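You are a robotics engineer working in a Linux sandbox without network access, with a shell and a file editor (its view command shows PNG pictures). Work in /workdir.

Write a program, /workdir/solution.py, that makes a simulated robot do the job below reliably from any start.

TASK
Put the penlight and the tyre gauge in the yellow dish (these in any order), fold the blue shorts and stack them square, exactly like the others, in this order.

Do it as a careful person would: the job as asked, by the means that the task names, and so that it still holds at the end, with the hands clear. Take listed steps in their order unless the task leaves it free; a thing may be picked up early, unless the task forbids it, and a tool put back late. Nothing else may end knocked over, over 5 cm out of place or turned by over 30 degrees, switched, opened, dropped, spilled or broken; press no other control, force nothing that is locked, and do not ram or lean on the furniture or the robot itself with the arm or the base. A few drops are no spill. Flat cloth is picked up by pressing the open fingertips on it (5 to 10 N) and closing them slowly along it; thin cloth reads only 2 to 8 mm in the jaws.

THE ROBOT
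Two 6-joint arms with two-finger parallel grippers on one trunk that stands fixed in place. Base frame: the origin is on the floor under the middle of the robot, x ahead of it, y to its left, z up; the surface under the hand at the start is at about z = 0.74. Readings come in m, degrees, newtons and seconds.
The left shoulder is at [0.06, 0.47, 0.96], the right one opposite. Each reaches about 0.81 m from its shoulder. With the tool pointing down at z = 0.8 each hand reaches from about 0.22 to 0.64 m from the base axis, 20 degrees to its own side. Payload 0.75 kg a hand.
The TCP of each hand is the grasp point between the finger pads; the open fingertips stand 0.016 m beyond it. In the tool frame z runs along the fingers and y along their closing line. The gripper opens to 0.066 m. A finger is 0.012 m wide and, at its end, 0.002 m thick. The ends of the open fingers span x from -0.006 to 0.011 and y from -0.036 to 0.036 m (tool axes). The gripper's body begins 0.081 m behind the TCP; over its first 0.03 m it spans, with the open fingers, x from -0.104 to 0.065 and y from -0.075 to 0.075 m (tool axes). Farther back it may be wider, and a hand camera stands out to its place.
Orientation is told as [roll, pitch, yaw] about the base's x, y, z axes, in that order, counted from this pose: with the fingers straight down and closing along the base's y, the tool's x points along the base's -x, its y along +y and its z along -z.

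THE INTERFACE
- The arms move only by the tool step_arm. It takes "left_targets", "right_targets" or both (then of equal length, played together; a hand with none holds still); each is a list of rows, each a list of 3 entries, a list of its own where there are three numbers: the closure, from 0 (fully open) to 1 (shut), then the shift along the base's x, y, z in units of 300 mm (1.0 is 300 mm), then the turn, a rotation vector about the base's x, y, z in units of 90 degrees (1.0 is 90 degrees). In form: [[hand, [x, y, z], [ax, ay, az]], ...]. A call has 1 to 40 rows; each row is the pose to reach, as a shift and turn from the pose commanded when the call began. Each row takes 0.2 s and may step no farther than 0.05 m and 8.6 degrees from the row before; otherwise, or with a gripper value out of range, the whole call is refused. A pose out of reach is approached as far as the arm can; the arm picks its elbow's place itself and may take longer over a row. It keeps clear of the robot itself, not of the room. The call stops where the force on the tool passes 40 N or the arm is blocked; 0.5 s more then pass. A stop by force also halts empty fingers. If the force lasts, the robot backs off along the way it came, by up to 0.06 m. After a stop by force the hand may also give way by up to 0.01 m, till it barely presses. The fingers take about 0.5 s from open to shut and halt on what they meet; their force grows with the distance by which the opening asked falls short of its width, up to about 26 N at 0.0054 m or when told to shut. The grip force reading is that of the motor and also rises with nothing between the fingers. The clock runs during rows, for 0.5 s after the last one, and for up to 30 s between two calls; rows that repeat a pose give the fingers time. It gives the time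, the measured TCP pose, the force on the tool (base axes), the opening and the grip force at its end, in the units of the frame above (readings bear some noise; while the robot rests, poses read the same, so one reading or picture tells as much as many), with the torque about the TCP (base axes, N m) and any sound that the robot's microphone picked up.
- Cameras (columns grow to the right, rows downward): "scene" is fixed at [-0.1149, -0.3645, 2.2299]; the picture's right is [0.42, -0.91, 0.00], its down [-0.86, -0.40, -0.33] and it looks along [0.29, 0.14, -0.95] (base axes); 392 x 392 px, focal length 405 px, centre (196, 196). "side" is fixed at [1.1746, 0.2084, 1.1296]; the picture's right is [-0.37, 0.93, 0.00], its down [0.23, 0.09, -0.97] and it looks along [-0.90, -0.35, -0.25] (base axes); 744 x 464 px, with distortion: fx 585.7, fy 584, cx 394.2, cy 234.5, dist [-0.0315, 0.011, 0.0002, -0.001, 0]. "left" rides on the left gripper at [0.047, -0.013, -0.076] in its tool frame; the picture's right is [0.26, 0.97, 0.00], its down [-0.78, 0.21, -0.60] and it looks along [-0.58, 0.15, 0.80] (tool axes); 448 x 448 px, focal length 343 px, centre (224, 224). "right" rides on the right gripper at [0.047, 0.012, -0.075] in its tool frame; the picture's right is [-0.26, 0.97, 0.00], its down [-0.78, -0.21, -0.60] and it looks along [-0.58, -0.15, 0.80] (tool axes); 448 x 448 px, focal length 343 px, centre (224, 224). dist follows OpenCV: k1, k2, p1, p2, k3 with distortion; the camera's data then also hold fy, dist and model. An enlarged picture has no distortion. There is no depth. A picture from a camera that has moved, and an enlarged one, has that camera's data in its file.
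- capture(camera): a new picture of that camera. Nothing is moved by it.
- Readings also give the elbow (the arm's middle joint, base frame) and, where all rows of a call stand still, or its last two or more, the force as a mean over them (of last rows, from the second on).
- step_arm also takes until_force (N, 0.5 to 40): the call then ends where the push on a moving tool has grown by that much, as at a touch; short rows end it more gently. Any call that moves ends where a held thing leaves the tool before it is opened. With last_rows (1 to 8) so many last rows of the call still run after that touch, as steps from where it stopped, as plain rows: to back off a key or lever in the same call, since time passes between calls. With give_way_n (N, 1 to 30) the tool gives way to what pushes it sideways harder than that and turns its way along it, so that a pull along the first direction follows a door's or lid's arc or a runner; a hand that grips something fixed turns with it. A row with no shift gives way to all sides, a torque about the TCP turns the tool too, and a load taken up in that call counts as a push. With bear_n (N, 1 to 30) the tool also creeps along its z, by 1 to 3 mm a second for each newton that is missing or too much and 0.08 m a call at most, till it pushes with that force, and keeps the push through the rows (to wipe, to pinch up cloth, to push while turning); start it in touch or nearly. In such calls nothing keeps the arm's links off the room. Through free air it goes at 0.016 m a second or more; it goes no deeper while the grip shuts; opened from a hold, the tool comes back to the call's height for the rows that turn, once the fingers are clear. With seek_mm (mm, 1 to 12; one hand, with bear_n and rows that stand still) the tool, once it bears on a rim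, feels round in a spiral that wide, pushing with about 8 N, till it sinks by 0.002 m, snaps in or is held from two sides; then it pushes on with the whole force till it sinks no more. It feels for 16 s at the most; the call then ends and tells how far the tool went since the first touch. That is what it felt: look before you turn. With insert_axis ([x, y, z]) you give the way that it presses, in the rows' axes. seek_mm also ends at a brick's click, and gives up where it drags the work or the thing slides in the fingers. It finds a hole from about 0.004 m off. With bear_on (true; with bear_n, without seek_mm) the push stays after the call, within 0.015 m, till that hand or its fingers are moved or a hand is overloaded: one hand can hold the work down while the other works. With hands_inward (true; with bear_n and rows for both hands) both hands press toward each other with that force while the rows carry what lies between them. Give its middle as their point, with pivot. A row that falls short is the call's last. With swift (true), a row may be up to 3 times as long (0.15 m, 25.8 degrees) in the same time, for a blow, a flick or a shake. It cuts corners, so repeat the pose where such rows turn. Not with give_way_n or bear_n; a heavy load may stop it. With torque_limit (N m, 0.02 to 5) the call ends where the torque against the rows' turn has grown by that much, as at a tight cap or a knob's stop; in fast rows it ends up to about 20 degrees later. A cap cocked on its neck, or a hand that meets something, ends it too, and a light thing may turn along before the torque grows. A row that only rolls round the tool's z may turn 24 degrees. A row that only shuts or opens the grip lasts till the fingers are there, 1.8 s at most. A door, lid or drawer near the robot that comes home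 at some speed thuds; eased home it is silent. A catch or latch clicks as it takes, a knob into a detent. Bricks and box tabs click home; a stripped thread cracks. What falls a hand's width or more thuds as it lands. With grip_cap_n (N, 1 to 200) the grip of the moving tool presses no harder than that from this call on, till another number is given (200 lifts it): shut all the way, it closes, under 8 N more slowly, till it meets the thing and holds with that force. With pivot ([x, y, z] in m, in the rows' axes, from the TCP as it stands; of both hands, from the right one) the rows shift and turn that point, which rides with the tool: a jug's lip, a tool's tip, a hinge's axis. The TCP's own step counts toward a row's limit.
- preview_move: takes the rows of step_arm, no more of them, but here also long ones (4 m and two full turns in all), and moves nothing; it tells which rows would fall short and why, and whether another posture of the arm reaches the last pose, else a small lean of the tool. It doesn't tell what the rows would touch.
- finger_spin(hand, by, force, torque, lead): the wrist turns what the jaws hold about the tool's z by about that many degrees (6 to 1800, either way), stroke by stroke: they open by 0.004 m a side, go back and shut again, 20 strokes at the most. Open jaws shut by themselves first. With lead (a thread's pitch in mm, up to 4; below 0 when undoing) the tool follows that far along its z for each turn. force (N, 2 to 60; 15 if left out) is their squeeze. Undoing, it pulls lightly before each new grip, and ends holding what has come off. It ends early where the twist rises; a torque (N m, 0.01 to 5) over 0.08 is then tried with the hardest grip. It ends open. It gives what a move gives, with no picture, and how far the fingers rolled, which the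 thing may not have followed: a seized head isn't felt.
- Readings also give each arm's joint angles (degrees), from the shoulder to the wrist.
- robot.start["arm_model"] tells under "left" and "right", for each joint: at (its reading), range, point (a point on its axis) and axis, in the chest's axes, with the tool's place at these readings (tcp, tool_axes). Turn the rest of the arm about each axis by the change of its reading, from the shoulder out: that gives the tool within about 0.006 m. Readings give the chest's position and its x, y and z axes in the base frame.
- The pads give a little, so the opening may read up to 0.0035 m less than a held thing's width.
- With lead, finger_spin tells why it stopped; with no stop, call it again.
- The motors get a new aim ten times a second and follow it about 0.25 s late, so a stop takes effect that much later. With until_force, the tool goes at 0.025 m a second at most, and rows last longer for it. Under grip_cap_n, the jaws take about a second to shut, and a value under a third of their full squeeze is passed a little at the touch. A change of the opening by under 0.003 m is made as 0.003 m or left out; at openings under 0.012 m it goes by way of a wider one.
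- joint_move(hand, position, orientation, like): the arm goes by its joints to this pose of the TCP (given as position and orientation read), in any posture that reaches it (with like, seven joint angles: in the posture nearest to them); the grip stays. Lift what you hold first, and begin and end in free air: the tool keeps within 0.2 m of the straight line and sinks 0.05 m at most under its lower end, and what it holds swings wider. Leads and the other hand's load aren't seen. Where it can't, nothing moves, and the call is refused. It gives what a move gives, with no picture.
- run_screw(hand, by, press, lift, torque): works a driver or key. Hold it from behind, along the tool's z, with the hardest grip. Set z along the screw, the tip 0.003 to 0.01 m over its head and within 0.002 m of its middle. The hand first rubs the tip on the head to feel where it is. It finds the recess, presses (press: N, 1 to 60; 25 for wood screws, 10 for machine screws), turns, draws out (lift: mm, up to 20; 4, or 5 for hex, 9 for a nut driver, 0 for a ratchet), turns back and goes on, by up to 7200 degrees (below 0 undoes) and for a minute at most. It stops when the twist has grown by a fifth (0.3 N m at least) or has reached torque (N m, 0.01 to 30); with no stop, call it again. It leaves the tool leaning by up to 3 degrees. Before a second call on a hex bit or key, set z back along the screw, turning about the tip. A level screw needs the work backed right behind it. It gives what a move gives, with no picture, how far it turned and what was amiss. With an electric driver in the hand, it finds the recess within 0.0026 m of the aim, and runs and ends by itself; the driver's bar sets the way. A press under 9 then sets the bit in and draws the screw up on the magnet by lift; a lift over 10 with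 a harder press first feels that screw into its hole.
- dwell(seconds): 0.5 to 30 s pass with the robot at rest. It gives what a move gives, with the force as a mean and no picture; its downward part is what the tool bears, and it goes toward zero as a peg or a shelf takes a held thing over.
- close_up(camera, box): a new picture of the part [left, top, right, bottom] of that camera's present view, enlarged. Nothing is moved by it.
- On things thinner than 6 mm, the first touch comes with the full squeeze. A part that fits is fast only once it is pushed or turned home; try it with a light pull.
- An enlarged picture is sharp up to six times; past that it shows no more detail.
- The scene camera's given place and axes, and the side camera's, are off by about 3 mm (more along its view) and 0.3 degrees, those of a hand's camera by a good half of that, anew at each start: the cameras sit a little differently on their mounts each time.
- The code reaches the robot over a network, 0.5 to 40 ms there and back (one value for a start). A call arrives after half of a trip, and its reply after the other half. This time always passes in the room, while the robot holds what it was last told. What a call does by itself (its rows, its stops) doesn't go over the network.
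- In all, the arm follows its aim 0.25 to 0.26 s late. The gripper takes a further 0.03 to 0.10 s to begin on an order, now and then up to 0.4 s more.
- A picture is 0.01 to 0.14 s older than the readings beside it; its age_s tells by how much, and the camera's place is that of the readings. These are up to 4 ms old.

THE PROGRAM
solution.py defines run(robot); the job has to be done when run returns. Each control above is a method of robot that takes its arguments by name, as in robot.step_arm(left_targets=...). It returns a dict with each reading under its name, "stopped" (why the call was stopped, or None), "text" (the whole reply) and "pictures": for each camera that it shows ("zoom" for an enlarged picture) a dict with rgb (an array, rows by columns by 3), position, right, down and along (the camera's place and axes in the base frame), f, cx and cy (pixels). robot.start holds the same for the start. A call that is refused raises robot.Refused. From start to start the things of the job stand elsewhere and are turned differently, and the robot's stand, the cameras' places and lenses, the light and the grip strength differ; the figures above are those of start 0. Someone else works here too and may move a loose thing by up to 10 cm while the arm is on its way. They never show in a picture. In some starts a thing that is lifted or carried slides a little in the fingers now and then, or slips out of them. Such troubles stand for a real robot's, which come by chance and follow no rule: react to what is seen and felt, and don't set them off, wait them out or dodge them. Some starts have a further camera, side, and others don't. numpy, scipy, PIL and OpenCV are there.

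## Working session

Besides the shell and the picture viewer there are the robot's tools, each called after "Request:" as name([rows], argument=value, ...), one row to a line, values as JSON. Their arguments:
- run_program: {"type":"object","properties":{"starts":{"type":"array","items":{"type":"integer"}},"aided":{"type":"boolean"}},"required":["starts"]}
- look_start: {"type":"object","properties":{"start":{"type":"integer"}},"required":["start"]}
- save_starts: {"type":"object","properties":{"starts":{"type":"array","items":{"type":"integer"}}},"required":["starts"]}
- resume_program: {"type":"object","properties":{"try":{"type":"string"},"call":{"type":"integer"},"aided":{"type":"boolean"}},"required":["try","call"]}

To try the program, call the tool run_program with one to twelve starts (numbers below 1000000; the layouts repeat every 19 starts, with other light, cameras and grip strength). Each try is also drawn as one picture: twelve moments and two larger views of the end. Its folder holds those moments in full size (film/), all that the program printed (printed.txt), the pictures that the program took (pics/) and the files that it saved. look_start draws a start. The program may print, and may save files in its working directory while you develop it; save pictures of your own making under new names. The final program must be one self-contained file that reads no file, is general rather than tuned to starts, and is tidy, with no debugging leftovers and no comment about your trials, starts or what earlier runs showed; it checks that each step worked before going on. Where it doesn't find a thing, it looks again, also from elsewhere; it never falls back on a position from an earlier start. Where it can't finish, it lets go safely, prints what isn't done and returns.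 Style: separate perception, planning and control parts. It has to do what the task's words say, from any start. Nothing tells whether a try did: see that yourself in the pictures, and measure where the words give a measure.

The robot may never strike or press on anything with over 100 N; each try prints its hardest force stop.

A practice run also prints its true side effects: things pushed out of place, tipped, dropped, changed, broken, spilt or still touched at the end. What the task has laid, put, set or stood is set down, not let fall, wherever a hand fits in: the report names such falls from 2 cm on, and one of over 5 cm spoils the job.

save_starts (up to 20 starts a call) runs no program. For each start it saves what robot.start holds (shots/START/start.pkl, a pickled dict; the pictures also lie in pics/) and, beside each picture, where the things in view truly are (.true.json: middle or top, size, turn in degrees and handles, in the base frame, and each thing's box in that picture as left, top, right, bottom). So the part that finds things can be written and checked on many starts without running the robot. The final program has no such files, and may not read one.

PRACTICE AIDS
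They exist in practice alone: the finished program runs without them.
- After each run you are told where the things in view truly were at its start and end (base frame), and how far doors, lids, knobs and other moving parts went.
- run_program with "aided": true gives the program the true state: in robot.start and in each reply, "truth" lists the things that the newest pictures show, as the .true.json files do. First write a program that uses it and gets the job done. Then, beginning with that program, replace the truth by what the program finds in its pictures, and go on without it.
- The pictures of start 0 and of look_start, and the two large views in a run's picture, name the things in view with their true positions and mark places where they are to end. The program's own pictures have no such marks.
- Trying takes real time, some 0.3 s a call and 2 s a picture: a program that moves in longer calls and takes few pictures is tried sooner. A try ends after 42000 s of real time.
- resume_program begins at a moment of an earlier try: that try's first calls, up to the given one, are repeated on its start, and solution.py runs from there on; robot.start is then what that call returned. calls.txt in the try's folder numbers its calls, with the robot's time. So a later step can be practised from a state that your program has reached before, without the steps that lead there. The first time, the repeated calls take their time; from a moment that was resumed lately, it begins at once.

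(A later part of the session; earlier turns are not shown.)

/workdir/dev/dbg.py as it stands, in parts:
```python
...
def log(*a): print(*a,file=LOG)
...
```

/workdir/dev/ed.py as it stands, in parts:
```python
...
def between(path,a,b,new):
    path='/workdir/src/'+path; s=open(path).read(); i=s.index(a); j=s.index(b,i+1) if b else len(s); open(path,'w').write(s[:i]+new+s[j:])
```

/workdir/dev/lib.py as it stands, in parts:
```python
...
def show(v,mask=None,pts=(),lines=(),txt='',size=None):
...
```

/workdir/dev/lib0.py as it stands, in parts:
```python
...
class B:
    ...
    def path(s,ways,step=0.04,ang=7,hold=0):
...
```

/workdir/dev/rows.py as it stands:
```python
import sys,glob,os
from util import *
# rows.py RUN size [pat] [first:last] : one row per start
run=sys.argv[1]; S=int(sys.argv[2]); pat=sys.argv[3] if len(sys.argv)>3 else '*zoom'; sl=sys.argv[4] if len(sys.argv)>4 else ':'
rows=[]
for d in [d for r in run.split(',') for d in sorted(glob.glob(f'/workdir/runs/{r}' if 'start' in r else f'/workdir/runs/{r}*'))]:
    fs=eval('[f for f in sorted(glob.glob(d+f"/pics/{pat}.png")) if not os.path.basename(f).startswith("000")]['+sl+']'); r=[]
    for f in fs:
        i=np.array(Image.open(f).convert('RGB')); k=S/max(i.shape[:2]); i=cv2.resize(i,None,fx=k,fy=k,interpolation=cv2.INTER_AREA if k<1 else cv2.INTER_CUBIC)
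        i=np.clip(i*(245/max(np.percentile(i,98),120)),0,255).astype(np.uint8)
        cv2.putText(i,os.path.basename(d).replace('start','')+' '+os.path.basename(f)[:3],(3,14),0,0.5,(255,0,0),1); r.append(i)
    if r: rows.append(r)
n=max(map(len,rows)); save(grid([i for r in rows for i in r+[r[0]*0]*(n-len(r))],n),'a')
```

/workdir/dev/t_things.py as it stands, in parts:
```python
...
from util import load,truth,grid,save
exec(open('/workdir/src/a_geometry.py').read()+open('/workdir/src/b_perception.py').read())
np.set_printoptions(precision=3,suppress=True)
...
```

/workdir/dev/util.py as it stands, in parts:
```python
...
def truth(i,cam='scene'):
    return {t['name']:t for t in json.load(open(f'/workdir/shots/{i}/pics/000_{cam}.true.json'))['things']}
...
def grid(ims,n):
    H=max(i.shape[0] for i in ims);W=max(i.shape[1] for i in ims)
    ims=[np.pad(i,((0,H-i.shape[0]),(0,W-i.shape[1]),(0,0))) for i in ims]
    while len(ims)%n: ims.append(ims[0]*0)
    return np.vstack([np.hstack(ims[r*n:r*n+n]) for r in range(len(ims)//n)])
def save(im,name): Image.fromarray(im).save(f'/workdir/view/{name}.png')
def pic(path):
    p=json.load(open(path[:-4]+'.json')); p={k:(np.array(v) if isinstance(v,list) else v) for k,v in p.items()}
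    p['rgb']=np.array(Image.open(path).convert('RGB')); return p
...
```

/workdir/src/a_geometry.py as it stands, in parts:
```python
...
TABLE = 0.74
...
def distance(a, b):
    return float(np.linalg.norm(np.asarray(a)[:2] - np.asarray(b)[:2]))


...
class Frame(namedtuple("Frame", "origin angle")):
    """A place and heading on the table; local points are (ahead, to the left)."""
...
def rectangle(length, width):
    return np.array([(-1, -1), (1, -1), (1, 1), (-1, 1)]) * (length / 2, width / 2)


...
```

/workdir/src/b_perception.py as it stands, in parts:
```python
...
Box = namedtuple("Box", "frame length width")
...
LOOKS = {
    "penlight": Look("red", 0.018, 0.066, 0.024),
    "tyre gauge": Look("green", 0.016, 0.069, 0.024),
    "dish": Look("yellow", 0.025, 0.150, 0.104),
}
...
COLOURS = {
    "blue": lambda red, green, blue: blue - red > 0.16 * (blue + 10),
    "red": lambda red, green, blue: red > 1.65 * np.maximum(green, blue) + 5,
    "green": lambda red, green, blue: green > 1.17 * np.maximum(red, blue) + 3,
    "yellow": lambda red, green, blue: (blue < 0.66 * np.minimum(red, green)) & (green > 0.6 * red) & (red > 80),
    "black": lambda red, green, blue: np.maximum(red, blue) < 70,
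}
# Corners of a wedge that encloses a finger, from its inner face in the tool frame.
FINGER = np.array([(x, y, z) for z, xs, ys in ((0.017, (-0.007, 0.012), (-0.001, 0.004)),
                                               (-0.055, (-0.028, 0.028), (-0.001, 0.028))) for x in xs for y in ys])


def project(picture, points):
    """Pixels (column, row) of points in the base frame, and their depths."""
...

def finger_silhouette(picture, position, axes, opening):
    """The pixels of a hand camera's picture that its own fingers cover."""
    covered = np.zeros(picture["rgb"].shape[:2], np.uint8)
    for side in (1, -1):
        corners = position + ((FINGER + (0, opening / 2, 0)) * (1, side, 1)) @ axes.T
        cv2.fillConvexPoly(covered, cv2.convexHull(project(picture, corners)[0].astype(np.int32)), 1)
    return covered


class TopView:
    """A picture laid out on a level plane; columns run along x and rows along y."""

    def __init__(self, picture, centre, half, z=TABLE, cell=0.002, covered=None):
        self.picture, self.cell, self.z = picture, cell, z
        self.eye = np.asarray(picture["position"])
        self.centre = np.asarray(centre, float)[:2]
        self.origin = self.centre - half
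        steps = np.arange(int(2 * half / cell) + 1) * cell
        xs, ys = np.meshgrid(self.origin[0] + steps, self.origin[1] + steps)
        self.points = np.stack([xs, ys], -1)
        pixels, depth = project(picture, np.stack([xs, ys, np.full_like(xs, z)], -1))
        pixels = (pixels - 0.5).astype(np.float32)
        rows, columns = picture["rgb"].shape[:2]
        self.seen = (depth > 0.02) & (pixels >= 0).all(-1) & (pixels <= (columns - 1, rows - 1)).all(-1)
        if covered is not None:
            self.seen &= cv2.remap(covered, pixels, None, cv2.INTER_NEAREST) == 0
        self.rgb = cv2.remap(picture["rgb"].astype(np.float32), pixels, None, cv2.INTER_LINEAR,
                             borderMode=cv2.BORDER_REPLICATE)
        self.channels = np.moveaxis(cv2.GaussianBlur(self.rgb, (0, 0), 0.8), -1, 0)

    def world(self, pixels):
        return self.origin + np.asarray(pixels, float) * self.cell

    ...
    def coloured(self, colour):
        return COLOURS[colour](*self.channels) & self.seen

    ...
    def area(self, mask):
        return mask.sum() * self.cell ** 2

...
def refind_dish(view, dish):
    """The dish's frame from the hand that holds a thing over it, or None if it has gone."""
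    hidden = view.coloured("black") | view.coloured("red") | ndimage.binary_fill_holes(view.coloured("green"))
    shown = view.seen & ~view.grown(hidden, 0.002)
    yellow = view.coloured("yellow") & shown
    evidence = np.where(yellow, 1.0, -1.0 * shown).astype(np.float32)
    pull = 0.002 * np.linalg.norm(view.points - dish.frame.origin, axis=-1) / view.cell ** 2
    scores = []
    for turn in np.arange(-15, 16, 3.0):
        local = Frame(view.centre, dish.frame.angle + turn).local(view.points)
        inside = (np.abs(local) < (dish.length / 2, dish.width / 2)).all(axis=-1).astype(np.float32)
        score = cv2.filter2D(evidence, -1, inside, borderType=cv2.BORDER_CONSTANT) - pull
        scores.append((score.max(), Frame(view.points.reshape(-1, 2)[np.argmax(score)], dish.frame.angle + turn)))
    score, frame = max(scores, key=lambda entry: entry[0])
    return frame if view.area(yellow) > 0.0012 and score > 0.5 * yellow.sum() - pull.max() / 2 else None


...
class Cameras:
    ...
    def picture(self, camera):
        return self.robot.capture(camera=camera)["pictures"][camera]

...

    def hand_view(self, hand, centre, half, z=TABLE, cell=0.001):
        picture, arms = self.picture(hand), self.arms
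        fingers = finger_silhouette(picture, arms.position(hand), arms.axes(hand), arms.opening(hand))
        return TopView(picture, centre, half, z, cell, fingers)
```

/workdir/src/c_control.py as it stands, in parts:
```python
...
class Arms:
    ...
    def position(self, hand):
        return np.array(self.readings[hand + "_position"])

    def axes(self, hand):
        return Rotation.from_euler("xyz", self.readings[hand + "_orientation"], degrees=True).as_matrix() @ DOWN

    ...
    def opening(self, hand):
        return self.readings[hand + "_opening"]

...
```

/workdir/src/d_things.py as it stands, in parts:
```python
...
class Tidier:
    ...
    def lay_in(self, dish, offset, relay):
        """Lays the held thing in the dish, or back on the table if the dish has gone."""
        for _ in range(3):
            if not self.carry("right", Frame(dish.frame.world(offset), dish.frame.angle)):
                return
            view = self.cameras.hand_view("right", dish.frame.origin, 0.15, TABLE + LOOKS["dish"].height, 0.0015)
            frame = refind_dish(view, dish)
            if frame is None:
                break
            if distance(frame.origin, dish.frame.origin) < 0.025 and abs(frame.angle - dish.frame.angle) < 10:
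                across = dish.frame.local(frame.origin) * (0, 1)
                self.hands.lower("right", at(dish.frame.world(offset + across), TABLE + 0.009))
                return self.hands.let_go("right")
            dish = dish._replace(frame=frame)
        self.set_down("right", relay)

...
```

```bash
cd /workdir/runs && grep -v "close_up\|capture\|park<" 021_start39/log.txt | sed -n '76,90p' | cut -c1-150; grep -A8 "#45 " 021_start41/log.txt | cut -c1-170; cd /workdir; cat > /tmp/t.py <<'E'
exec(open('/workdir/dev/lib.py').read())
ims=[]
for s in (38,39,40,47,54,56):
    L=open(f'/workdir/runs/021_start{s}/log.txt').read()
    ms=list(re.finditer(r'lay_in<put_in_dish \| r \[([^\]]*)\].*\n#(\d+) capture right\n   = refind_dish (.*)',L))
    print(s,[(m[2],m[3]) for m in ms][:5])
print(sorted(os.path.basename(f) for f in glob.glob('/workdir/runs/021_start39/pics/*right.png')))
E
python3 /tmp/t.py
```

```text
#82 [93.2 rt87] lay_in<put_in_dish | r [ 0.277 -0.389  0.808] e[-4  1  7] F[ 4  1 -2] o0.0252 g25 y81 t3
   = refind_dish F([ 0.263 -0.253] -84.0)
#84 [95.0 rt90] lay_in<put_in_dish | r [ 0.276 -0.255  0.811] e[-4 -3 10] F[-2 -2  0] o0.0252 g26 y96 t2
   = refind_dish F([ 0.273 -0.325] -90.0)
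#86 [96.8 rt92] set_down<lay_in | r [ 0.267 -0.024  0.807] e[-3 -4  6] F[-3 -5  0] o0.0252 g25 y90 t2
#87 [97.5 rt93] lower<set_down | r [ 0.269 -0.021  0.794] e[-5 -5  6] F[-3 -4  0] o0.0252 g25 y90 t2
#88 [98.5 rt94] lower<set_down | r [ 0.27  -0.019  0.768] e[-5 -4  9] F[-1 -2  1] o0.0252 g25 y90 t2
#89 [99.2 rt95] lower<set_down | r [ 0.271 -0.018  0.764] e[-4 -2  9] F[-2 -2  1] o0.0252 g25 y90 t2
#90 [100.0 rt96] lower<set_down | r [ 0.272 -0.018  0.762] e[-3  0 11] F[0 3 0] o0.0252 g26 y90 t2
#91 [100.7 rt96] lower<set_down | r [ 0.271 -0.02   0.758] e[-2  0 10] F[0 2 1] o0.0252 g26 y90 t2
#92 [101.6 rt97] let_go<set_down | r [ 0.271 -0.021  0.758] e[-3  0  9] F[0 1 1] o0.0502 g0 y90 t2
#93 [102.5 rt98] withdraw<let_go | r [ 0.267 -0.026  0.825] e[ -7  -6 -13] F[-1 -2 -3] o0.0502 g0 y90 t4
   = find_thing tyre gauge Box(F([ 0.281 -0.022] 86.4) 0.067x0.031)
   = find_thing dish Box(F([ 0.276 -0.317] -90.0) 0.152x0.100)
   = find_thing penlight Box(F([ 0.263 -0.315] 82.9) 0.068x0.029)
#45 [54.5 rt48] lower<pick_up | r [ 0.222 -0.029  0.808] e[  2 -24  25] F[-2 -4  1] o0.052 g0 y86 t2
    >> right hand OOR: row 1 (row 1: the arm would meet the robot's body; short by 0.028 m and 0.0 degrees)
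#46 [55.2 rt49] lower<pick_up | r [ 0.222 -0.029  0.808] e[  1 -21  52] F[-2 -4  0] o0.052 g0 y86 t2
    >> right hand OOR: row 1 (row 1: the arm would meet the robot's body; short by 0.011 m and 0.0 degrees)
#47 [56.0 rt49] lower<pick_up | r [ 0.222 -0.029  0.808] e[ 1 -4  4] F[-1 -4  0] o0.052 g0 y86 t2
    >> right hand OOR: row 1 (row 1: the arm would meet the robot's body; short by 0.006 m and 0.0 degrees)
#48 [56.7 rt50] let_go<pick_up | r [ 0.221 -0.028  0.808] e[0 1 0] F[-2 -3  1] o0.06 g0 y86 t1
#49 [57.6 rt50] withdraw<let_go | r [ 0.22  -0.029  0.876] e[ -4  -1 -22] F[ 0 -1 -2] o0.06 g0 y87 t3
#50 [62.9 rt54] park<look_from_above | r [ 0.111 -0.723  0.997] e[ 1  7 -3] F[ 1 -3  0] o0.06 g0 y-45 t0
38 [('38', 'F([ 0.322 -0.658] -90.0)'), ('83', 'F([ 0.316 -0.599] -84.0)'), ('85', 'None'), ('105', 'F([ 0.318 -0.599] -84.0)'), ('107', 'None')]
39 [('37', 'F([ 0.273 -0.315] -90.0)'), ('81', 'F([ 0.264 -0.388] -99.0)'), ('83', 'F([ 0.263 -0.253] -84.0)'), ('85', 'F([ 0.273 -0.325] -90.0)'), ('110', 'F([ 0.273 -0.383] -90.0)')]
40 [('39', 'F([ 0.422 -0.37 ] -90.0)'), ('98', 'F([ 0.423 -0.435] -90.0)'), ('100', 'F([ 0.419 -0.376] -87.0)'), ('102', 'F([ 0.423 -0.445] -90.0)'), ('127', 'F([ 0.424 -0.433] -90.0)')]
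47 [('39', 'F([ 0.27  -0.423] -93.0)'), ('101', 'F([ 0.264 -0.493] -96.0)'), ('103', 'F([ 0.275 -0.417] -93.0)'), ('105', 'F([ 0.258 -0.486] -102.0)'), ('122', 'F([ 0.263 -0.493] -96.0)')]
54 [('41', 'F([ 0.32 -0.47] -96.0)'), ('104', 'F([ 0.314 -0.524] -96.0)'), ('106', 'F([ 0.323 -0.449] -93.0)'), ('108', 'F([ 0.306 -0.513] -105.0)'), ('132', 'F([ 0.311 -0.527] -99.0)')]
56 [('46', 'F([ 0.272 -0.61 ] 77.6)'), ('109', 'F([ 0.281 -0.553] 78.0)'), ('111', 'None'), ('140', 'F([ 0.274 -0.55 ] -96.0)'), ('142', 'F([ 0.257 -0.695] -93.0)')]
['000_right.png', '032_right.png', '043_right.png', '082_right.png', '095_right.png', '097_right.png', '099_right.png', '116_right.png', '129_right.png', '131_right.png', '134_right.png', '150_right.png', '162_right.png', '165_right.png', '181_right.png', '191_right.png', '193_right.png', '195_right.png', '211_right.png', '222_right.png', '225_right.png', '239_right.png', '250_right.png', '252_right.png', '254_right.png', '268_right.png', '280_right.png', '282_right.png']
```

```bash
cd /workdir && for s in 46 51; do echo == $s; sed -n '/STAGE corner/,$p' runs/021_start$s/log.txt | grep -v "close_up\|park<\|capture [lr]\|^  File\|^    [a-z~]\|withdraw" | cut -c1-215; done | head -150; python3 dev/rows.py 021_start46,021_start51 300 '*' '-10:'
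```

```text
== 46
STAGE corner
#102 capture scene
   = find_tray Box(F([0.647 0.477] -1.2) 0.301x0.228)
#105 [116.0 rt130] hover<pinch_tip | l [0.601 0.554 0.816] e[0 1 3] F[0 0 2] o0.0447 g0 y-1 t1
   = tip_near ([0.593, 0.583], [0.24, -0.971], 0.67466986)
#107 [117.3 rt166] press<pinch | l [0.605 0.556 0.765] e[ 1 -2 10] F[-7 -3 12] o0.0435 g0 y-1 t1
#108 [118.9 rt207] shut<pinch | l [0.607 0.556 0.763] e[ 2 -3  9] F[-5 -2  9] o0.0051 g15 y-1 t1
#109 [119.8 rt229] pinch<pinch_tip | l [0.597 0.555 0.765] e[ -7  -4 -23] F[ 4  0 -1] o0.0048 g14 y-1 t2
#110 [121.0 rt257] tighten<pinch | l [0.597 0.555 0.765] e[ -8  -4 -23] F[ 4  0 -1] o0.0044 g23 y-1 t2
#111 [122.9 rt298] spread_waistband<main | l [0.599 0.556 1.086] e[  3   0 -14] F[-5  0 -4] o0.0044 g23 y-1 t14
#112 [125.6 rt339] spread_waistband<main | l [0.505 0.25  1.384] e[ 5  0 -6] F[-3  2 -7] o0.0043 g23 y-25 t69
#113 [128.3 rt375] trail_from_corner<spread_waistband | l [ 0.389 -0.076  1.358] e[  6  -6 -12] F[-3  5 -7] o0.0043 g23 y-44 t89
#114 [131.5 rt407] trail_from_corner<spread_waistband | l [0.394 0.12  1.028] e[ 1 -3  3] F[ 0 -1  0] o0.0043 g22 y-31 t1
#116 [137.8 rt460] hover<pinch_tip | r [0.467 0.064 0.809] e[-2 -6  3] F[-2 -5  1] o0.0451 g0 y40 t39
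   = tip_near ([0.496, 0.068], [-0.99, -0.138], 0.71308523)
#118 [139.2 rt470] press<pinch | r [0.472 0.068 0.752] e[-2 -2 11] F[-4 -5  6] o0.0451 g0 y40 t40
#119 [144.8 rt515] shut<pinch | r [0.472 0.07  0.752] e[-1  0 11] F[-1 -2  7] o0.0061 g12 y40 t41
#120 [146.4 rt531] pinch<pinch_tip | r [0.466 0.059 0.761] e[ -6  -7 -20] F[ 4  5 -3] o0.0053 g23 y40 t38
#121 [149.3 rt568] spread_waistband<main | l [0.458 0.132 1.228] e[  8  -8 -22] F[ 0  0 -2] o0.0043 g23 y-20 t38 | r [ 0.451 -0.137  1.255] e[1 3 5] F[-4 -4 -7] o0.0053 g23 y21 t40
#122 [150.0 rt576] stretch<spread_waistband | l [0.46  0.143 1.23 ] e[  9  -9 -19] F[ 5 -4  3] o0.0043 g23 y-20 t38 | r [ 0.457 -0.143  1.241] e[  8   9 -10] F[5 5 4] o0.0053 g23 y21 t38
#123 [150.8 rt584] stretch<spread_waistband | l [0.458 0.154 1.231] e[  7 -10 -17] F[ 4 -5  3] o0.0043 g23 y-20 t38 | r [ 0.456 -0.153  1.243] e[ 7 10 -9] F[5 6 3] o0.0053 g23 y21 t38
#124 [151.5 rt592] stretch<spread_waistband | l [0.456 0.162 1.229] e[  5 -14 -18] F[ 4 -9  2] o0.0043 g23 y-21 t38 | r [ 0.454 -0.161  1.241] e[  5  15 -11] F[4 8 4] o0.0053 g23 y21 t38
#125 capture scene cloth [[0.435, 0.169, 0.75], [0.481, -0.206, 0.811], [0.468, -0.145, 1.229], [0.459, 0.156, 1.209]] neck [0.501, -0.02, 1.191] open 0.16 top 1.253
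SPAN 0.3225222317918565
#126 [158.7 rt672] lay_flat<main | l [0.358 0.156 0.769] e[ 0 -5 -1] F[  2 -10   3] o0.0044 g23 y-21 t20 | r [ 0.356 -0.16   0.774] e[-2  1  4] F[ 3  9 -2] o0.0053 g23 y20 t19
#127 [160.7 rt692] release<lay_flat | l [0.355 0.152 0.77 ] e[-3 -9  0] F[-1  0  0] o0.0444 g0 y-22 t21 | r [ 0.354 -0.166  0.772] e[-4 -4  2] F[ 1  1 -1] o0.0452 g0 y20 t19
STAGE flat Frame(origin=array([ 0.362, -0.002]), angle=-0.3195101788606678) 0.33951788187539855
   = inner_hem_corners [[0.662, -0.036], [0.656, -0.05]]
#131 [171.7 rt719] hover<take_waist_middle | l [0.362 0.001 0.81 ] e[0 3 0] F[-1  2  2] o0.0444 g0 y-0 t1
#133 [173.1 rt723] press<pinch | l [ 0.365 -0.005  0.761] e[ 3 -1 10] F[-1  2 11] o0.044 g0 y-0 t1
#134 [175.2 rt741] shut<pinch | l [ 0.365 -0.006  0.761] e[ 3 -2 10] F[ 1 -2 14] o0.0037 g23 y-0 t1
#135 [176.2 rt749] pinch<take_waist_middle | l [0.359 0.004 0.763] e[ -3   6 -22] F[ 3 -6 -2] o0.0037 g23 y-0 t2
#136 [178.1 rt765] draw_hems_near<halve | l [ 0.363 -0.003  0.997] e[  0  -1 -24] F[-1  0 -3] o0.0037 g23 y-0 t7
   = inner_hem_corners [[0.658, -0.025], [0.652, -0.033]]
Traceback (most recent call last):
<run_path>.Setback: the right hand does not reach [ 0.64 -0.03  0.76]

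== 51
STAGE corner
#89 capture scene
   = find_tray Box(F([0.65  0.478] -5.3) 0.299x0.223)
#92 [105.3 rt103] hover<pinch_tip | l [0.609 0.556 0.809] e[-3  1 -4] F[-4  0  0] o0.0439 g0 y-5 t0
   = tip_near ([0.595, 0.581], [0.23, -0.973], 0.67226887)
#94 [107.2 rt143] press<pinch | l [0.611 0.552 0.767] e[ 3 -4 13] F[-4 -4 15] o0.0448 g0 y-5 t1
#95 [109.1 rt193] shut<pinch | l [0.611 0.552 0.762] e[ 3 -4  8] F[-1 -2 14] o0.0042 g31 y-5 t1
#96 [110.0 rt218] pinch<pinch_tip | l [0.599 0.554 0.766] e[ -6  -4 -22] F[ 7  0 -2] o0.004 g30 y-5 t2
#97 [112.0 rt262] spread_waistband<main | l [0.605 0.554 1.074] e[  6   0 -26] F[-1 -1 -4] o0.0039 g30 y-6 t17
#98 [114.3 rt296] spread_waistband<main | l [0.505 0.248 1.377] e[  5  -2 -13] F[-5  1 -7] o0.0038 g29 y-25 t68
#99 [117.0 rt342] trail_from_corner<spread_waistband | l [ 0.392 -0.078  1.357] e[  5  -9 -13] F[-4  6 -7] o0.0037 g30 y-43 t88
#100 [120.2 rt387] trail_from_corner<spread_waistband | l [0.397 0.118 1.028] e[ 0 -2  3] F[ 1 -1  0] o0.0036 g29 y-31 t1
#102 [125.8 rt449] hover<pinch_tip | r [ 0.507 -0.041  0.81 ] e[-2 -3  2] F[2 1 1] o0.045 g0 y105 t28
   = tip_near ([0.512, -0.008], [-0.63, -0.777], 0.68787515)
#104 [127.1 rt464] press<pinch | r [ 0.508 -0.025  0.766] e[ 3  2 20] F[-5 -6 16] o0.0454 g2 y105 t30
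#105 [129.1 rt482] shut<pinch | r [ 0.509 -0.022  0.766] e[ 4  6 20] F[ 1  0 16] o0.0033 g33 y105 t30
#106 [130.0 rt490] pinch<pinch_tip | r [ 0.501 -0.032  0.767] e[ -3  -1 -16] F[5 4 2] o0.0033 g32 y105 t29
#107 [132.8 rt512] spread_waistband<main | l [0.458 0.133 1.23 ] e[  8  -7 -20] F[ 1 -1 -1] o0.0036 g29 y-20 t38 | r [ 0.451 -0.14   1.248] e[ 1  0 -2] F[-4 -5 -6] o0.0031 g32 y20 t40
#108 [133.6 rt517] stretch<spread_waistband | l [0.458 0.144 1.231] e[  8  -8 -18] F[ 5 -4  5] o0.0036 g30 y-20 t38 | r [ 0.455 -0.145  1.234] e[  5   7 -17] F[5 4 4] o0.0031 g31 y20 t38
#109 [134.3 rt523] stretch<spread_waistband | l [0.458 0.155 1.23 ] e[  8  -9 -19] F[ 5 -5  4] o0.0036 g29 y-20 t38 | r [ 0.456 -0.158  1.236] e[  7   6 -15] F[5 4 4] o0.0031 g31 y20 t38
#110 [135.0 rt527] stretch<spread_waistband | l [0.457 0.168 1.232] e[  7  -8 -17] F[ 5 -4  4] o0.0036 g30 y-20 t38 | r [ 0.457 -0.17   1.236] e[  7   6 -16] F[4 4 4] o0.0031 g31 y20 t38
#111 [135.7 rt531] stretch<spread_waistband | l [0.458 0.181 1.232] e[  7  -7 -17] F[ 5 -3  4] o0.0036 g29 y-20 t38 | r [ 0.457 -0.182  1.236] e[  7   6 -16] F[5 4 3] o0.0031 g32 y20 t38
#112 [136.4 rt535] stretch<spread_waistband | l [0.459 0.193 1.233] e[  8  -7 -15] F[ 5 -4  4] o0.0036 g29 y-20 t38 | r [ 0.458 -0.194  1.236] e[  8   6 -16] F[4 3 3] o0.0031 g31 y20 t38
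#113 capture scene cloth [[0.424, 0.197, 0.76], [0.46, -0.196, 1.209], [0.585, 0.102, 0.932], [0.461, 0.188, 1.218]] neck [0.514, 0.157, 1.052] open 0.24 top 1.236
#114 [137.4 rt541] spread_waistband<main | r [ 0.457 -0.196  1.237] e[  7   4 -14] F[1 1 0] o0.0448 g0 y20 t39
#116 [144.7 rt604] trail_from_corner<spread_waistband | l [ 0.391 -0.073  1.354] e[  4  -4 -16] F[-4  6 -6] o0.0035 g29 y2 t88
#117 [147.8 rt639] trail_from_corner<spread_waistband | l [0.397 0.116 1.028] e[ 0 -4  3] F[1 0 1] o0.003 g27 y14 t1
#119 [152.4 rt683] trail_from_corner<spread_waistband | l [ 0.389 -0.076  1.357] e[  2  -8 -13] F[-4  6 -9] o0.0028 g27 y-99 t89
#120 [155.5 rt707] trail_from_corner<spread_waistband | l [0.398 0.115 1.026] e[ 1 -5  2] F[ 0 -1 -1] o0.0027 g26 y-86 t1
#122 [161.5 rt747] hover<pinch_tip | r [0.513 0.016 0.801] e[-2 -6 -6] F[-3 -3  1] o0.0448 g0 y49 t36
   = tip_near ([0.549, 0.037], [-0.975, 0.221], 0.6110444)
#124 [162.8 rt757] press<pinch | r [0.532 0.037 0.764] e[ 4  1 22] F[-4 -5 16] o0.0448 g0 y49 t39
#125 [165.0 rt774] shut<pinch | r [0.529 0.043 0.764] e[ 1  7 22] F[-2 -1 14] o0.0027 g33 y50 t39
#126 [166.1 rt783] pinch<pinch_tip | r [0.52  0.029 0.764] e[ -6  -2 -17] F[4 5 2] o0.0027 g33 y49 t36
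#127 [168.9 rt803] spread_waistband<main | l [0.456 0.134 1.23 ] e[  6  -6 -20] F[ 0  1 -4] o0.0026 g26 y-20 t38 | r [ 0.449 -0.137  1.242] e[-1  3 -8] F[-3 -3 -5] o0.0027 g33 y21 t40
#128 [169.6 rt807] stretch<spread_waistband | l [0.457 0.143 1.232] e[  7  -9 -18] F[ 6 -5  4] o0.0026 g26 y-20 t38 | r [ 0.456 -0.144  1.232] e[  6   8 -18] F[4 5 3] o0.0027 g34 y20 t38
#129 [170.3 rt811] stretch<spread_waistband | l [0.457 0.156 1.232] e[  7  -8 -18] F[ 6 -5  4] o0.0026 g26 y-20 t38 | r [ 0.456 -0.156  1.234] e[  7   8 -17] F[3 5 4] o0.0027 g33 y20 t38
#130 [171.0 rt815] stretch<spread_waistband | l [0.454 0.162 1.232] e[  3 -14 -18] F[ 5 -8  5] o0.0026 g26 y-21 t38 | r [ 0.454 -0.162  1.233] e[  4  14 -18] F[5 8 4] o0.0027 g33 y20 t38
#131 capture scene cloth [[0.423, 0.164, 0.758], [0.435, -0.228, 0.772], [0.462, -0.156, 1.223], [0.465, 0.162, 1.207]] neck [0.524, -0.01, 1.152] open 0.16 top 1.232
SPAN 0.3248023552870268
#132 [178.2 rt881] lay_flat<main | l [0.363 0.161 0.765] e[ 1 -8 -5] F[  3 -11   1] o0.0027 g26 y-21 t20 | r [ 0.36  -0.155  0.767] e[-2  1 -3] F[ 3 10  0] o0.0027 g33 y20 t20
#133 [180.7 rt904] release<lay_flat | l [0.361 0.159 0.766] e[-1 -9 -4] F[0 1 2] o0.0452 g0 y-21 t20 | r [ 0.359 -0.154  0.767] e[-3  3 -3] F[ 0 -1  1] o0.0454 g0 y20 t20
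STAGE flat Frame(origin=array([0.367, 0.003]), angle=-0.4643313523229864) 0.33329421365219214
   = inner_hem_corners [[0.63, 0.012], [0.64, 0.004]]
#137 [191.5 rt920] hover<take_waist_middle | l [0.369 0.003 0.809] e[ 2  0 -1] F[-1  1  0] o0.0453 g0 y-0 t1
#139 [193.0 rt923] press<pinch | l [0.368 0.003 0.758] e[2 1 7] F[-1  2 14] o0.0456 g1 y-0 t1
#140 [194.7 rt934] shut<pinch | l [0.369 0.001 0.758] e[ 3 -2  7] F[ 2 -1 13] o0.0043 g33 y-0 t1
#141 [195.6 rt941] pinch<take_waist_middle | l [0.363 0.009 0.761] e[ -4   6 -24] F[ 4 -6 -2] o0.0042 g33 y-0 t2
#142 [197.8 rt954] draw_hems_near<halve | l [0.369 0.003 1.026] e[  2   0 -31] F[ 0  2 -4] o0.0042 g33 y-0 t12
   = inner_hem_corners [[0.488, 0.038], [0.488, -0.034]]
#144 [203.8 rt984] hover<take_hems | r [ 0.467 -0.008  0.804] e[  4 -10  -4] F[-4 -7  0] o0.066 g0 y-0 t28
   = inner_hem_corners None
#146 [205.1 rt995] press<take_hems | r [0.463 0.005 0.76 ] e[ 4 -4 14] F[-4 -6 11] o0.0658 g0 y-1 t29
#147 [208.0 rt1022] take_hems<halve | r [0.463 0.007 0.76 ] e[ 4 -2 13] F[-1 -1 12] o0.0044 g17 y-0 t30
#148 [209.0 rt1030] take_hems<halve | r [ 0.456 -0.005  0.781] e[ -6  -7 -27] F[ 4  4 -2] o0.0041 g17 y1 t27
#149 [210.1 rt1037] hover<take_hems | r [ 0.456 -0.006  0.782] e[ -6  -8 -26] F[-2 -1 -2] o0.0659 g0 y1 t27
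   = inner_hem_corners None
#151 [211.4 rt1048] press<pinch | r [0.469 0.009 0.76 ] e[ 2  1 13] F[-4 -6 13] o0.0659 g0 y-0 t30
#152 [214.0 rt1069] shut<pinch | r [0.472 0.011 0.76 ] e[ 5  3 13] F[ 0  1 12] o0.0047 g31 y-0 t30
#153 [215.1 rt1078] pinch<take_hems | r [ 0.459 -0.005  0.761] e[ -2  -7 -22] F[4 3 1] o0.0047 g31 y0 t28
#154 capture scene cloth [[0.528, 0.183, 0.744], [0.486, -0.105, 0.75], [0.312, 0.004, 0.873], [0.275, 0.036, 0.882]] neck [0.355, 0.005, 1.025] open 0.28 top 1.034
#155 [219.3 rt1116] halve<main | l [0.531 0.181 1.064] e[-6 -6 -6] F[-6  1 -5] o0.0037 g32 y-91 t14 | r [ 0.538 -0.184  1.047] e[  1   9 -23] F[6 8 2] o0.0044 g30 y-89 t13
#156 [220.1 rt1121] stretch<halve | l [0.534 0.185 1.047] e[ -3 -14 -23] F[  8 -10   2] o0.0037 g31 y-91 t13 | r [ 0.534 -0.19   1.047] e[ -4  15 -23] F[ 6 11  2] o0.0044 g30 y-89 t12
#157 [224.5 rt1158] halve<main | l [0.386 0.182 0.767] e[-1 -3 -1] F[ 5 -7  1] o0.0036 g31 y-91 t10 | r [ 0.389 -0.188  0.77 ] e[2 2 2] F[3 6 5] o0.0046 g31 y-90 t10
#158 [226.3 rt1173] release<halve | l [0.386 0.181 0.767] e[-1 -4 -1] F[0 0 0] o0.0446 g0 y-91 t10 | r [ 0.389 -0.187  0.771] e[2 3 3] F[ 0 -1 -1] o0.0445 g0 y-90 t10
STAGE halved
   = fit_garment (F([0.392 0.245] -94.0), 0.009)
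#162 [237.8 rt1189] hover<fold_across | l [ 0.377 -0.017  0.806] e[-2  5 -5] F[-2  5  1] o0.0566 g0 y-4 t28 | r [ 0.62  -0.054  0.804] e[-3 -9 -5] F[-5 -4  2] o0.0566 g0 y26 t43
#165 [239.7 rt1204] press<pinch | l [ 0.382 -0.028  0.763] e[ 2 -1 12] F[-2  8 11] o0.0558 g0 y-4 t29 | r [ 0.632 -0.04   0.766] e[ 7 -1 23] F[-4 -4 15] o0.0562 g0 y25 t47
#166 [241.8 rt1228] shut<pinch | l [ 0.381 -0.028  0.763] e[ 2 -2 12] F[-2  3 11] o0.0056 g31 y-4 t29 | r [ 0.629 -0.033  0.766] e[ 3  6 23] F[-2 -1 14] o0.0063 g28 y26 t47
#167 [242.9 rt1240] pinch<fold_across | l [ 0.375 -0.018  0.765] e[ -3   5 -21] F[ 2 -7 -2] o0.0055 g30 y-5 t28 | r [ 0.621 -0.046  0.769] e[ -2   0 -14] F[4 5 3] o0.0056 g26 y26 t44
#168 [247.7 rt1282] fold_across<main | l [0.599 0.09  1.047] e[ -1  -2 -13] F[-7  4 -4] o0.0043 g26 y-90 t38 | r [ 0.603 -0.152  1.03 ] e[  3   3 -30] F[ 3  3 -1] o0.0038 g33 y-60 t27
#169 [248.6 rt1289] stretch<fold_across | l [0.601 0.097 1.025] e[  2  -8 -35] F[ 8 -7  2] o0.0043 g27 y-90 t37 | r [ 0.602 -0.163  1.03 ] e[  2   4 -29] F[8 6 2] o0.0038 g34 y-60 t27
#170 [249.3 rt1296] stretch<fold_across | l [0.599 0.105 1.027] e[  0 -11 -33] F[ 7 -8  0] o0.0043 g26 y-91 t37 | r [ 0.6   -0.173  1.032] e[  0   7 -28] F[8 8 2] o0.0038 g33 y-60 t27
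#171 [253.4 rt1330] fold_across<main | l [0.386 0.217 0.771] e[ 1 -2 -1] F[ 5 -4  3] o0.0043 g27 y-90 t10 | r [ 0.386 -0.059  0.769] e[ 1 -1 -3] F[5 5 5] o0.0035 g33 y-60 t10
STAGE packed (Frame(origin=array([0.385, 0.08 ]), angle=0.0), 0.13886722075421543, {'left': np.float64(-89.99999999999999), 'right': np.float64(-59.999999999999986)})
   = plan_tow (F([0.678 0.151] -0.3), [[0.74, -0.267], [0.765, -0.383], [0.636, -0.419], [0.535, -0.399]])
#172 [256.6 rt1370] tow<main | l [0.684 0.137 0.767] e[-5 -2 -5] F[-8  3  2] o0.004 g25 y-91 t39 | r [ 0.681 -0.134  0.77 ] e[-6  4 -2] F[-7 -2  3] o0.0034 g34 y-60 t39
#173 [258.5 rt1389] release<tow | l [0.685 0.135 0.769] e[-5 -4 -3] F[-4  1  4] o0.0444 g0 y-91 t39
#177 [265.7 rt1455] tow<main | r [ 0.678 -0.139  0.771] e[-10  -1 -31] F[ 7  6 -3] o0.0034 g33 y-60 t37
#178 [270.4 rt1501] tow<main | r [ 0.528 -0.402  0.786] e[ -7  -3 -16] F[ 6  1 -1] o0.0029 g33 y-73 t3
#179 [271.8 rt1514] release<tow | r [ 0.527 -0.402  0.787] e[ -8  -3 -15] F[ 4  1 -2] o0.0449 g0 y-73 t3
STAGE towed Frame(origin=array([ 0.591, -0.114]), angle=np.float64(-13.523529640759818))
#183 capture side
```

```bash
cd /workdir && python3 - <<'E'
import sys,glob,os; sys.path.insert(0,'dev')
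from util import *
ims=[]
for s,sl in ((51,slice(-17,None)),(46,slice(-4,None))):
    fs=[f for f in sorted(glob.glob(f'runs/021_start{s}/pics/*.png')) if 'scene' not in f][sl]
    for f in fs:
        i=np.array(Image.open(f).convert('RGB')); k=260/max(i.shape[:2]); i=cv2.resize(i,None,fx=k,fy=k,interpolation=cv2.INTER_AREA)
        cv2.putText(i,f'{s} '+os.path.basename(f)[:-4],(3,14),0,0.5,(255,0,0),1); ims.append(i)
save(grid(ims[3:],6),'a')
E
```

```text
(no output)
```

View /workdir/view/a.png

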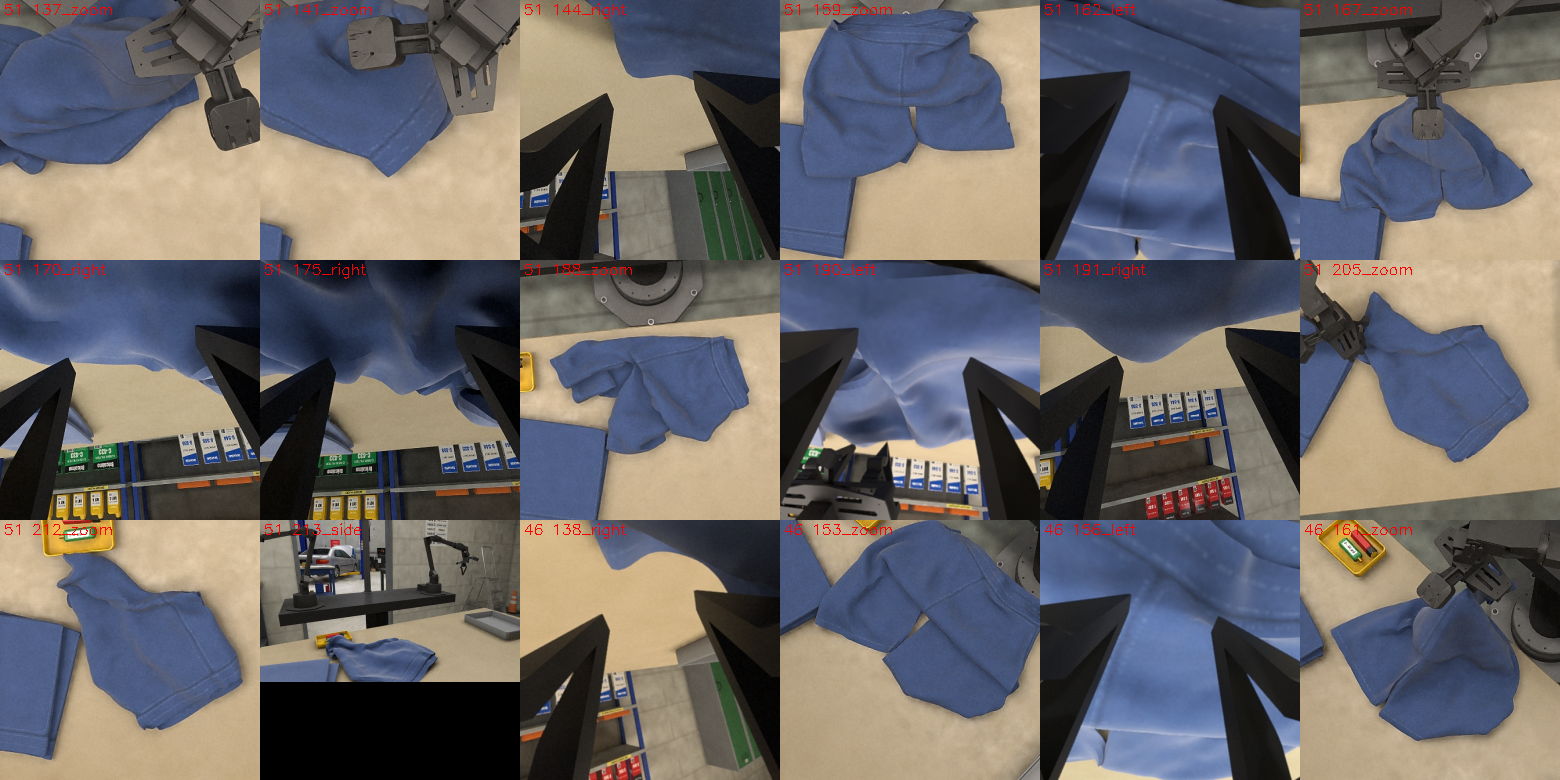

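```bash
cd /workdir && python3 - <<'E'
import sys; sys.path.insert(0,'dev'); from ed import *
# held thing mask
sub('b_perception.py','''(-0.055, (-0.028, 0.028), (-0.001, 0.028))) for x in xs for y in ys])
''','''(-0.055, (-0.028, 0.028), (-0.001, 0.028))) for x in xs for y in ys])
HELD_THING = np.array([(x, y, z) for x in (-0.05, 0.05) for y in (-0.015, 0.015) for z in (-0.006, 0.016)])
''')
between('b_perception.py','def finger_silhouette','class TopView:','''def gripper_silhouette(picture, position, axes, opening, holding):
    """The pixels of a hand camera's picture that its own fingers cover, and the thing that they hold."""
    covered = np.zeros(picture["rgb"].shape[:2], np.uint8)
    for corners in [(FINGER + (0, opening / 2, 0)) * (1, side, 1) for side in (1, -1)] + [HELD_THING] * holding:
        pixels, _ = project(picture, position + corners @ axes.T)
        cv2.fillConvexPoly(covered, cv2.convexHull(pixels.astype(np.int32)), 1)
    return covered


''')
sub('b_perception.py','z=TABLE, cell=0.001):','z=TABLE, cell=0.001, holding=False):')
sub('b_perception.py','fingers = finger_silhouette(picture, arms.position(hand), arms.axes(hand), arms.opening(hand))','covered = gripper_silhouette(picture, arms.position(hand), arms.axes(hand), arms.opening(hand), holding)')
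sub('b_perception.py','z, cell, fingers)','z, cell, covered)')
sub('b_perception.py','''    hidden = view.coloured("black") | view.coloured("red") | ndimage.binary_fill_holes(view.coloured("green"))
''','''    hidden = view.coloured("red") | ndimage.binary_fill_holes(view.coloured("green") | ~view.seen)
''')
sub('d_things.py','TABLE + LOOKS["dish"].height, 0.0015)','TABLE + LOOKS["dish"].height, 0.0015, True)')
E
cat > /tmp/t.py <<'E'
exec(open('/workdir/dev/lib.py').read())
ims=[]
MOUNT={'right':(np.array([0.047,0.012,-0.075]),np.array([[-0.26,0.97,0],[-0.78,-0.21,-0.60],[-0.58,-0.15,0.80]]))}
res=[]
for d in sorted(glob.glob('/workdir/runs/02[01]*')):
    s=int(d.split('start')[1]); D=np.array(truth(s%19)['yellow dish inside']['top'][:2])
    for f in sorted(glob.glob(d+'/pics/*_right.png'))[1:]:
        p=pic(f); c,R=MOUNT['right']; u,_,vt=np.linalg.svd(np.array([p['right'],p['down'],p['along']]).T@R); A=u@vt; P=p['position']-A@c
        if distance(P,D)>0.1 or P[2]>0.83: continue
        mid=p['rgb'][130:200,215:240].reshape(-1,3).mean(0)
        if COLOURS['yellow'](*mid) or s==56 and '020' in d: continue
        v=TopView(p,D+(0.004,0.005),0.15,TABLE+0.025,0.0015,gripper_silhouette(p,P,A,0.025,True))
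        fr=refind_dish(v,Box(Frame(D+(0.004,0.005),90.),0.15,0.1))
        e=None if fr is None else np.round([*(1000*(fr.origin-D)),fr.angle-90]); res.append(e)
        if len(ims)<8 and (e is None or abs(e[:2]).max()>20): ims.append(show(v,v.coloured('yellow'),lines=[fr.world(rectangle(.15,.1))] if fr else [],size=250,txt=str(e)))
print(len(res),sum(e is None for e in res),np.percentile([np.abs(e) for e in res if e is not None],[50,90,100],axis=0))
if ims: save(grid(ims,4),'a')
E
python3 /tmp/t.py
```

```text
203 196 [[ 6.  11.   3. ]
 [ 6.  11.   4.2]
 [ 6.  11.   6. ]]
```

```bash
cd /workdir && python3 - <<'E'
import sys; sys.path.insert(0,'dev'); from ed import *
sub('b_perception.py','view.coloured("green") | ~view.seen)','view.coloured("green"))')
E
python3 /tmp/t.py
```

```text
203 35 [[ 3.  4.  3.]
 [ 6. 10.  6.]
 [ 9. 21. 15.]]
```

View /workdir/view/a.png

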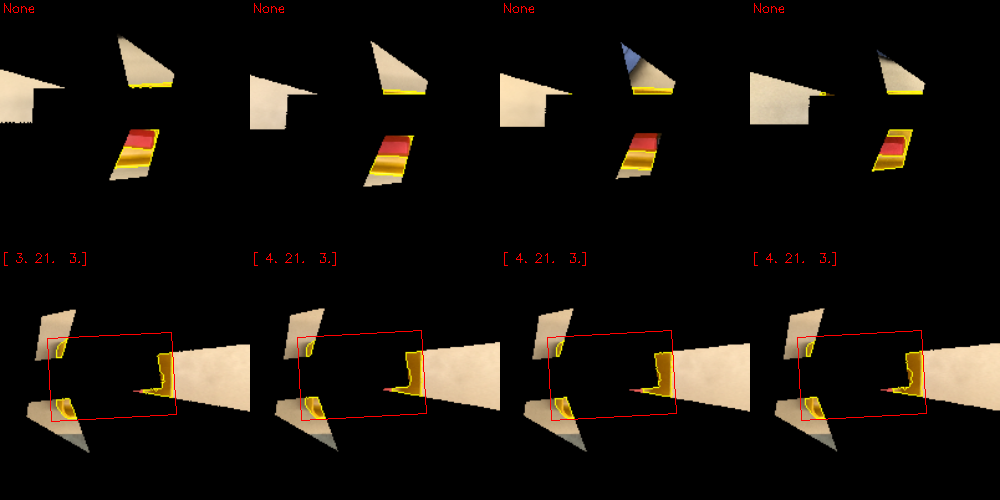

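```bash
cd /workdir && python3 - <<'E'
import sys; sys.path.insert(0,'dev'); from ed import *
sub('b_perception.py','''        self.seen = (depth > 0.02) & (pixels >= 0).all(-1) & (pixels <= (columns - 1, rows - 1)).all(-1)
        if covered is not None:
            self.seen &= cv2.remap(covered, pixels, None, cv2.INTER_NEAREST) == 0
''','''        self.framed = (depth > 0.02) & (pixels >= 0).all(-1) & (pixels <= (columns - 1, rows - 1)).all(-1)
        self.seen = self.framed if covered is None else self.framed & (cv2.remap(covered, pixels, None, cv2.INTER_NEAREST) == 0)
''')
sub('b_perception.py','''    yellow = view.coloured("yellow") & shown
''','''    yellow = COLOURS["yellow"](*view.channels) & view.framed
''')
sub('b_perception.py','view.area(yellow) > 0.0012','view.area(yellow) > 0.0006')
sub('b_perception.py','''    "black": lambda red, green, blue: np.maximum(red, blue) < 70,
''','')
E
python3 /tmp/t.py
```

```text
203 0 [[ 2.  7.  3.]
 [ 4. 26.  6.]
 [ 6. 82. 15.]]
```

```bash
cd /workdir && sed -i 's/distance(P,D)>0.1 or/distance(P,D)>0.04 or/; s/abs(e\[:2\]).max()>20/abs(e[:2]).max()>16/' /tmp/t.py && python3 /tmp/t.py
```

```text
129 0 [[ 2.   9.   3. ]
 [ 3.  26.2  6. ]
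 [ 6.  42.  15. ]]
```

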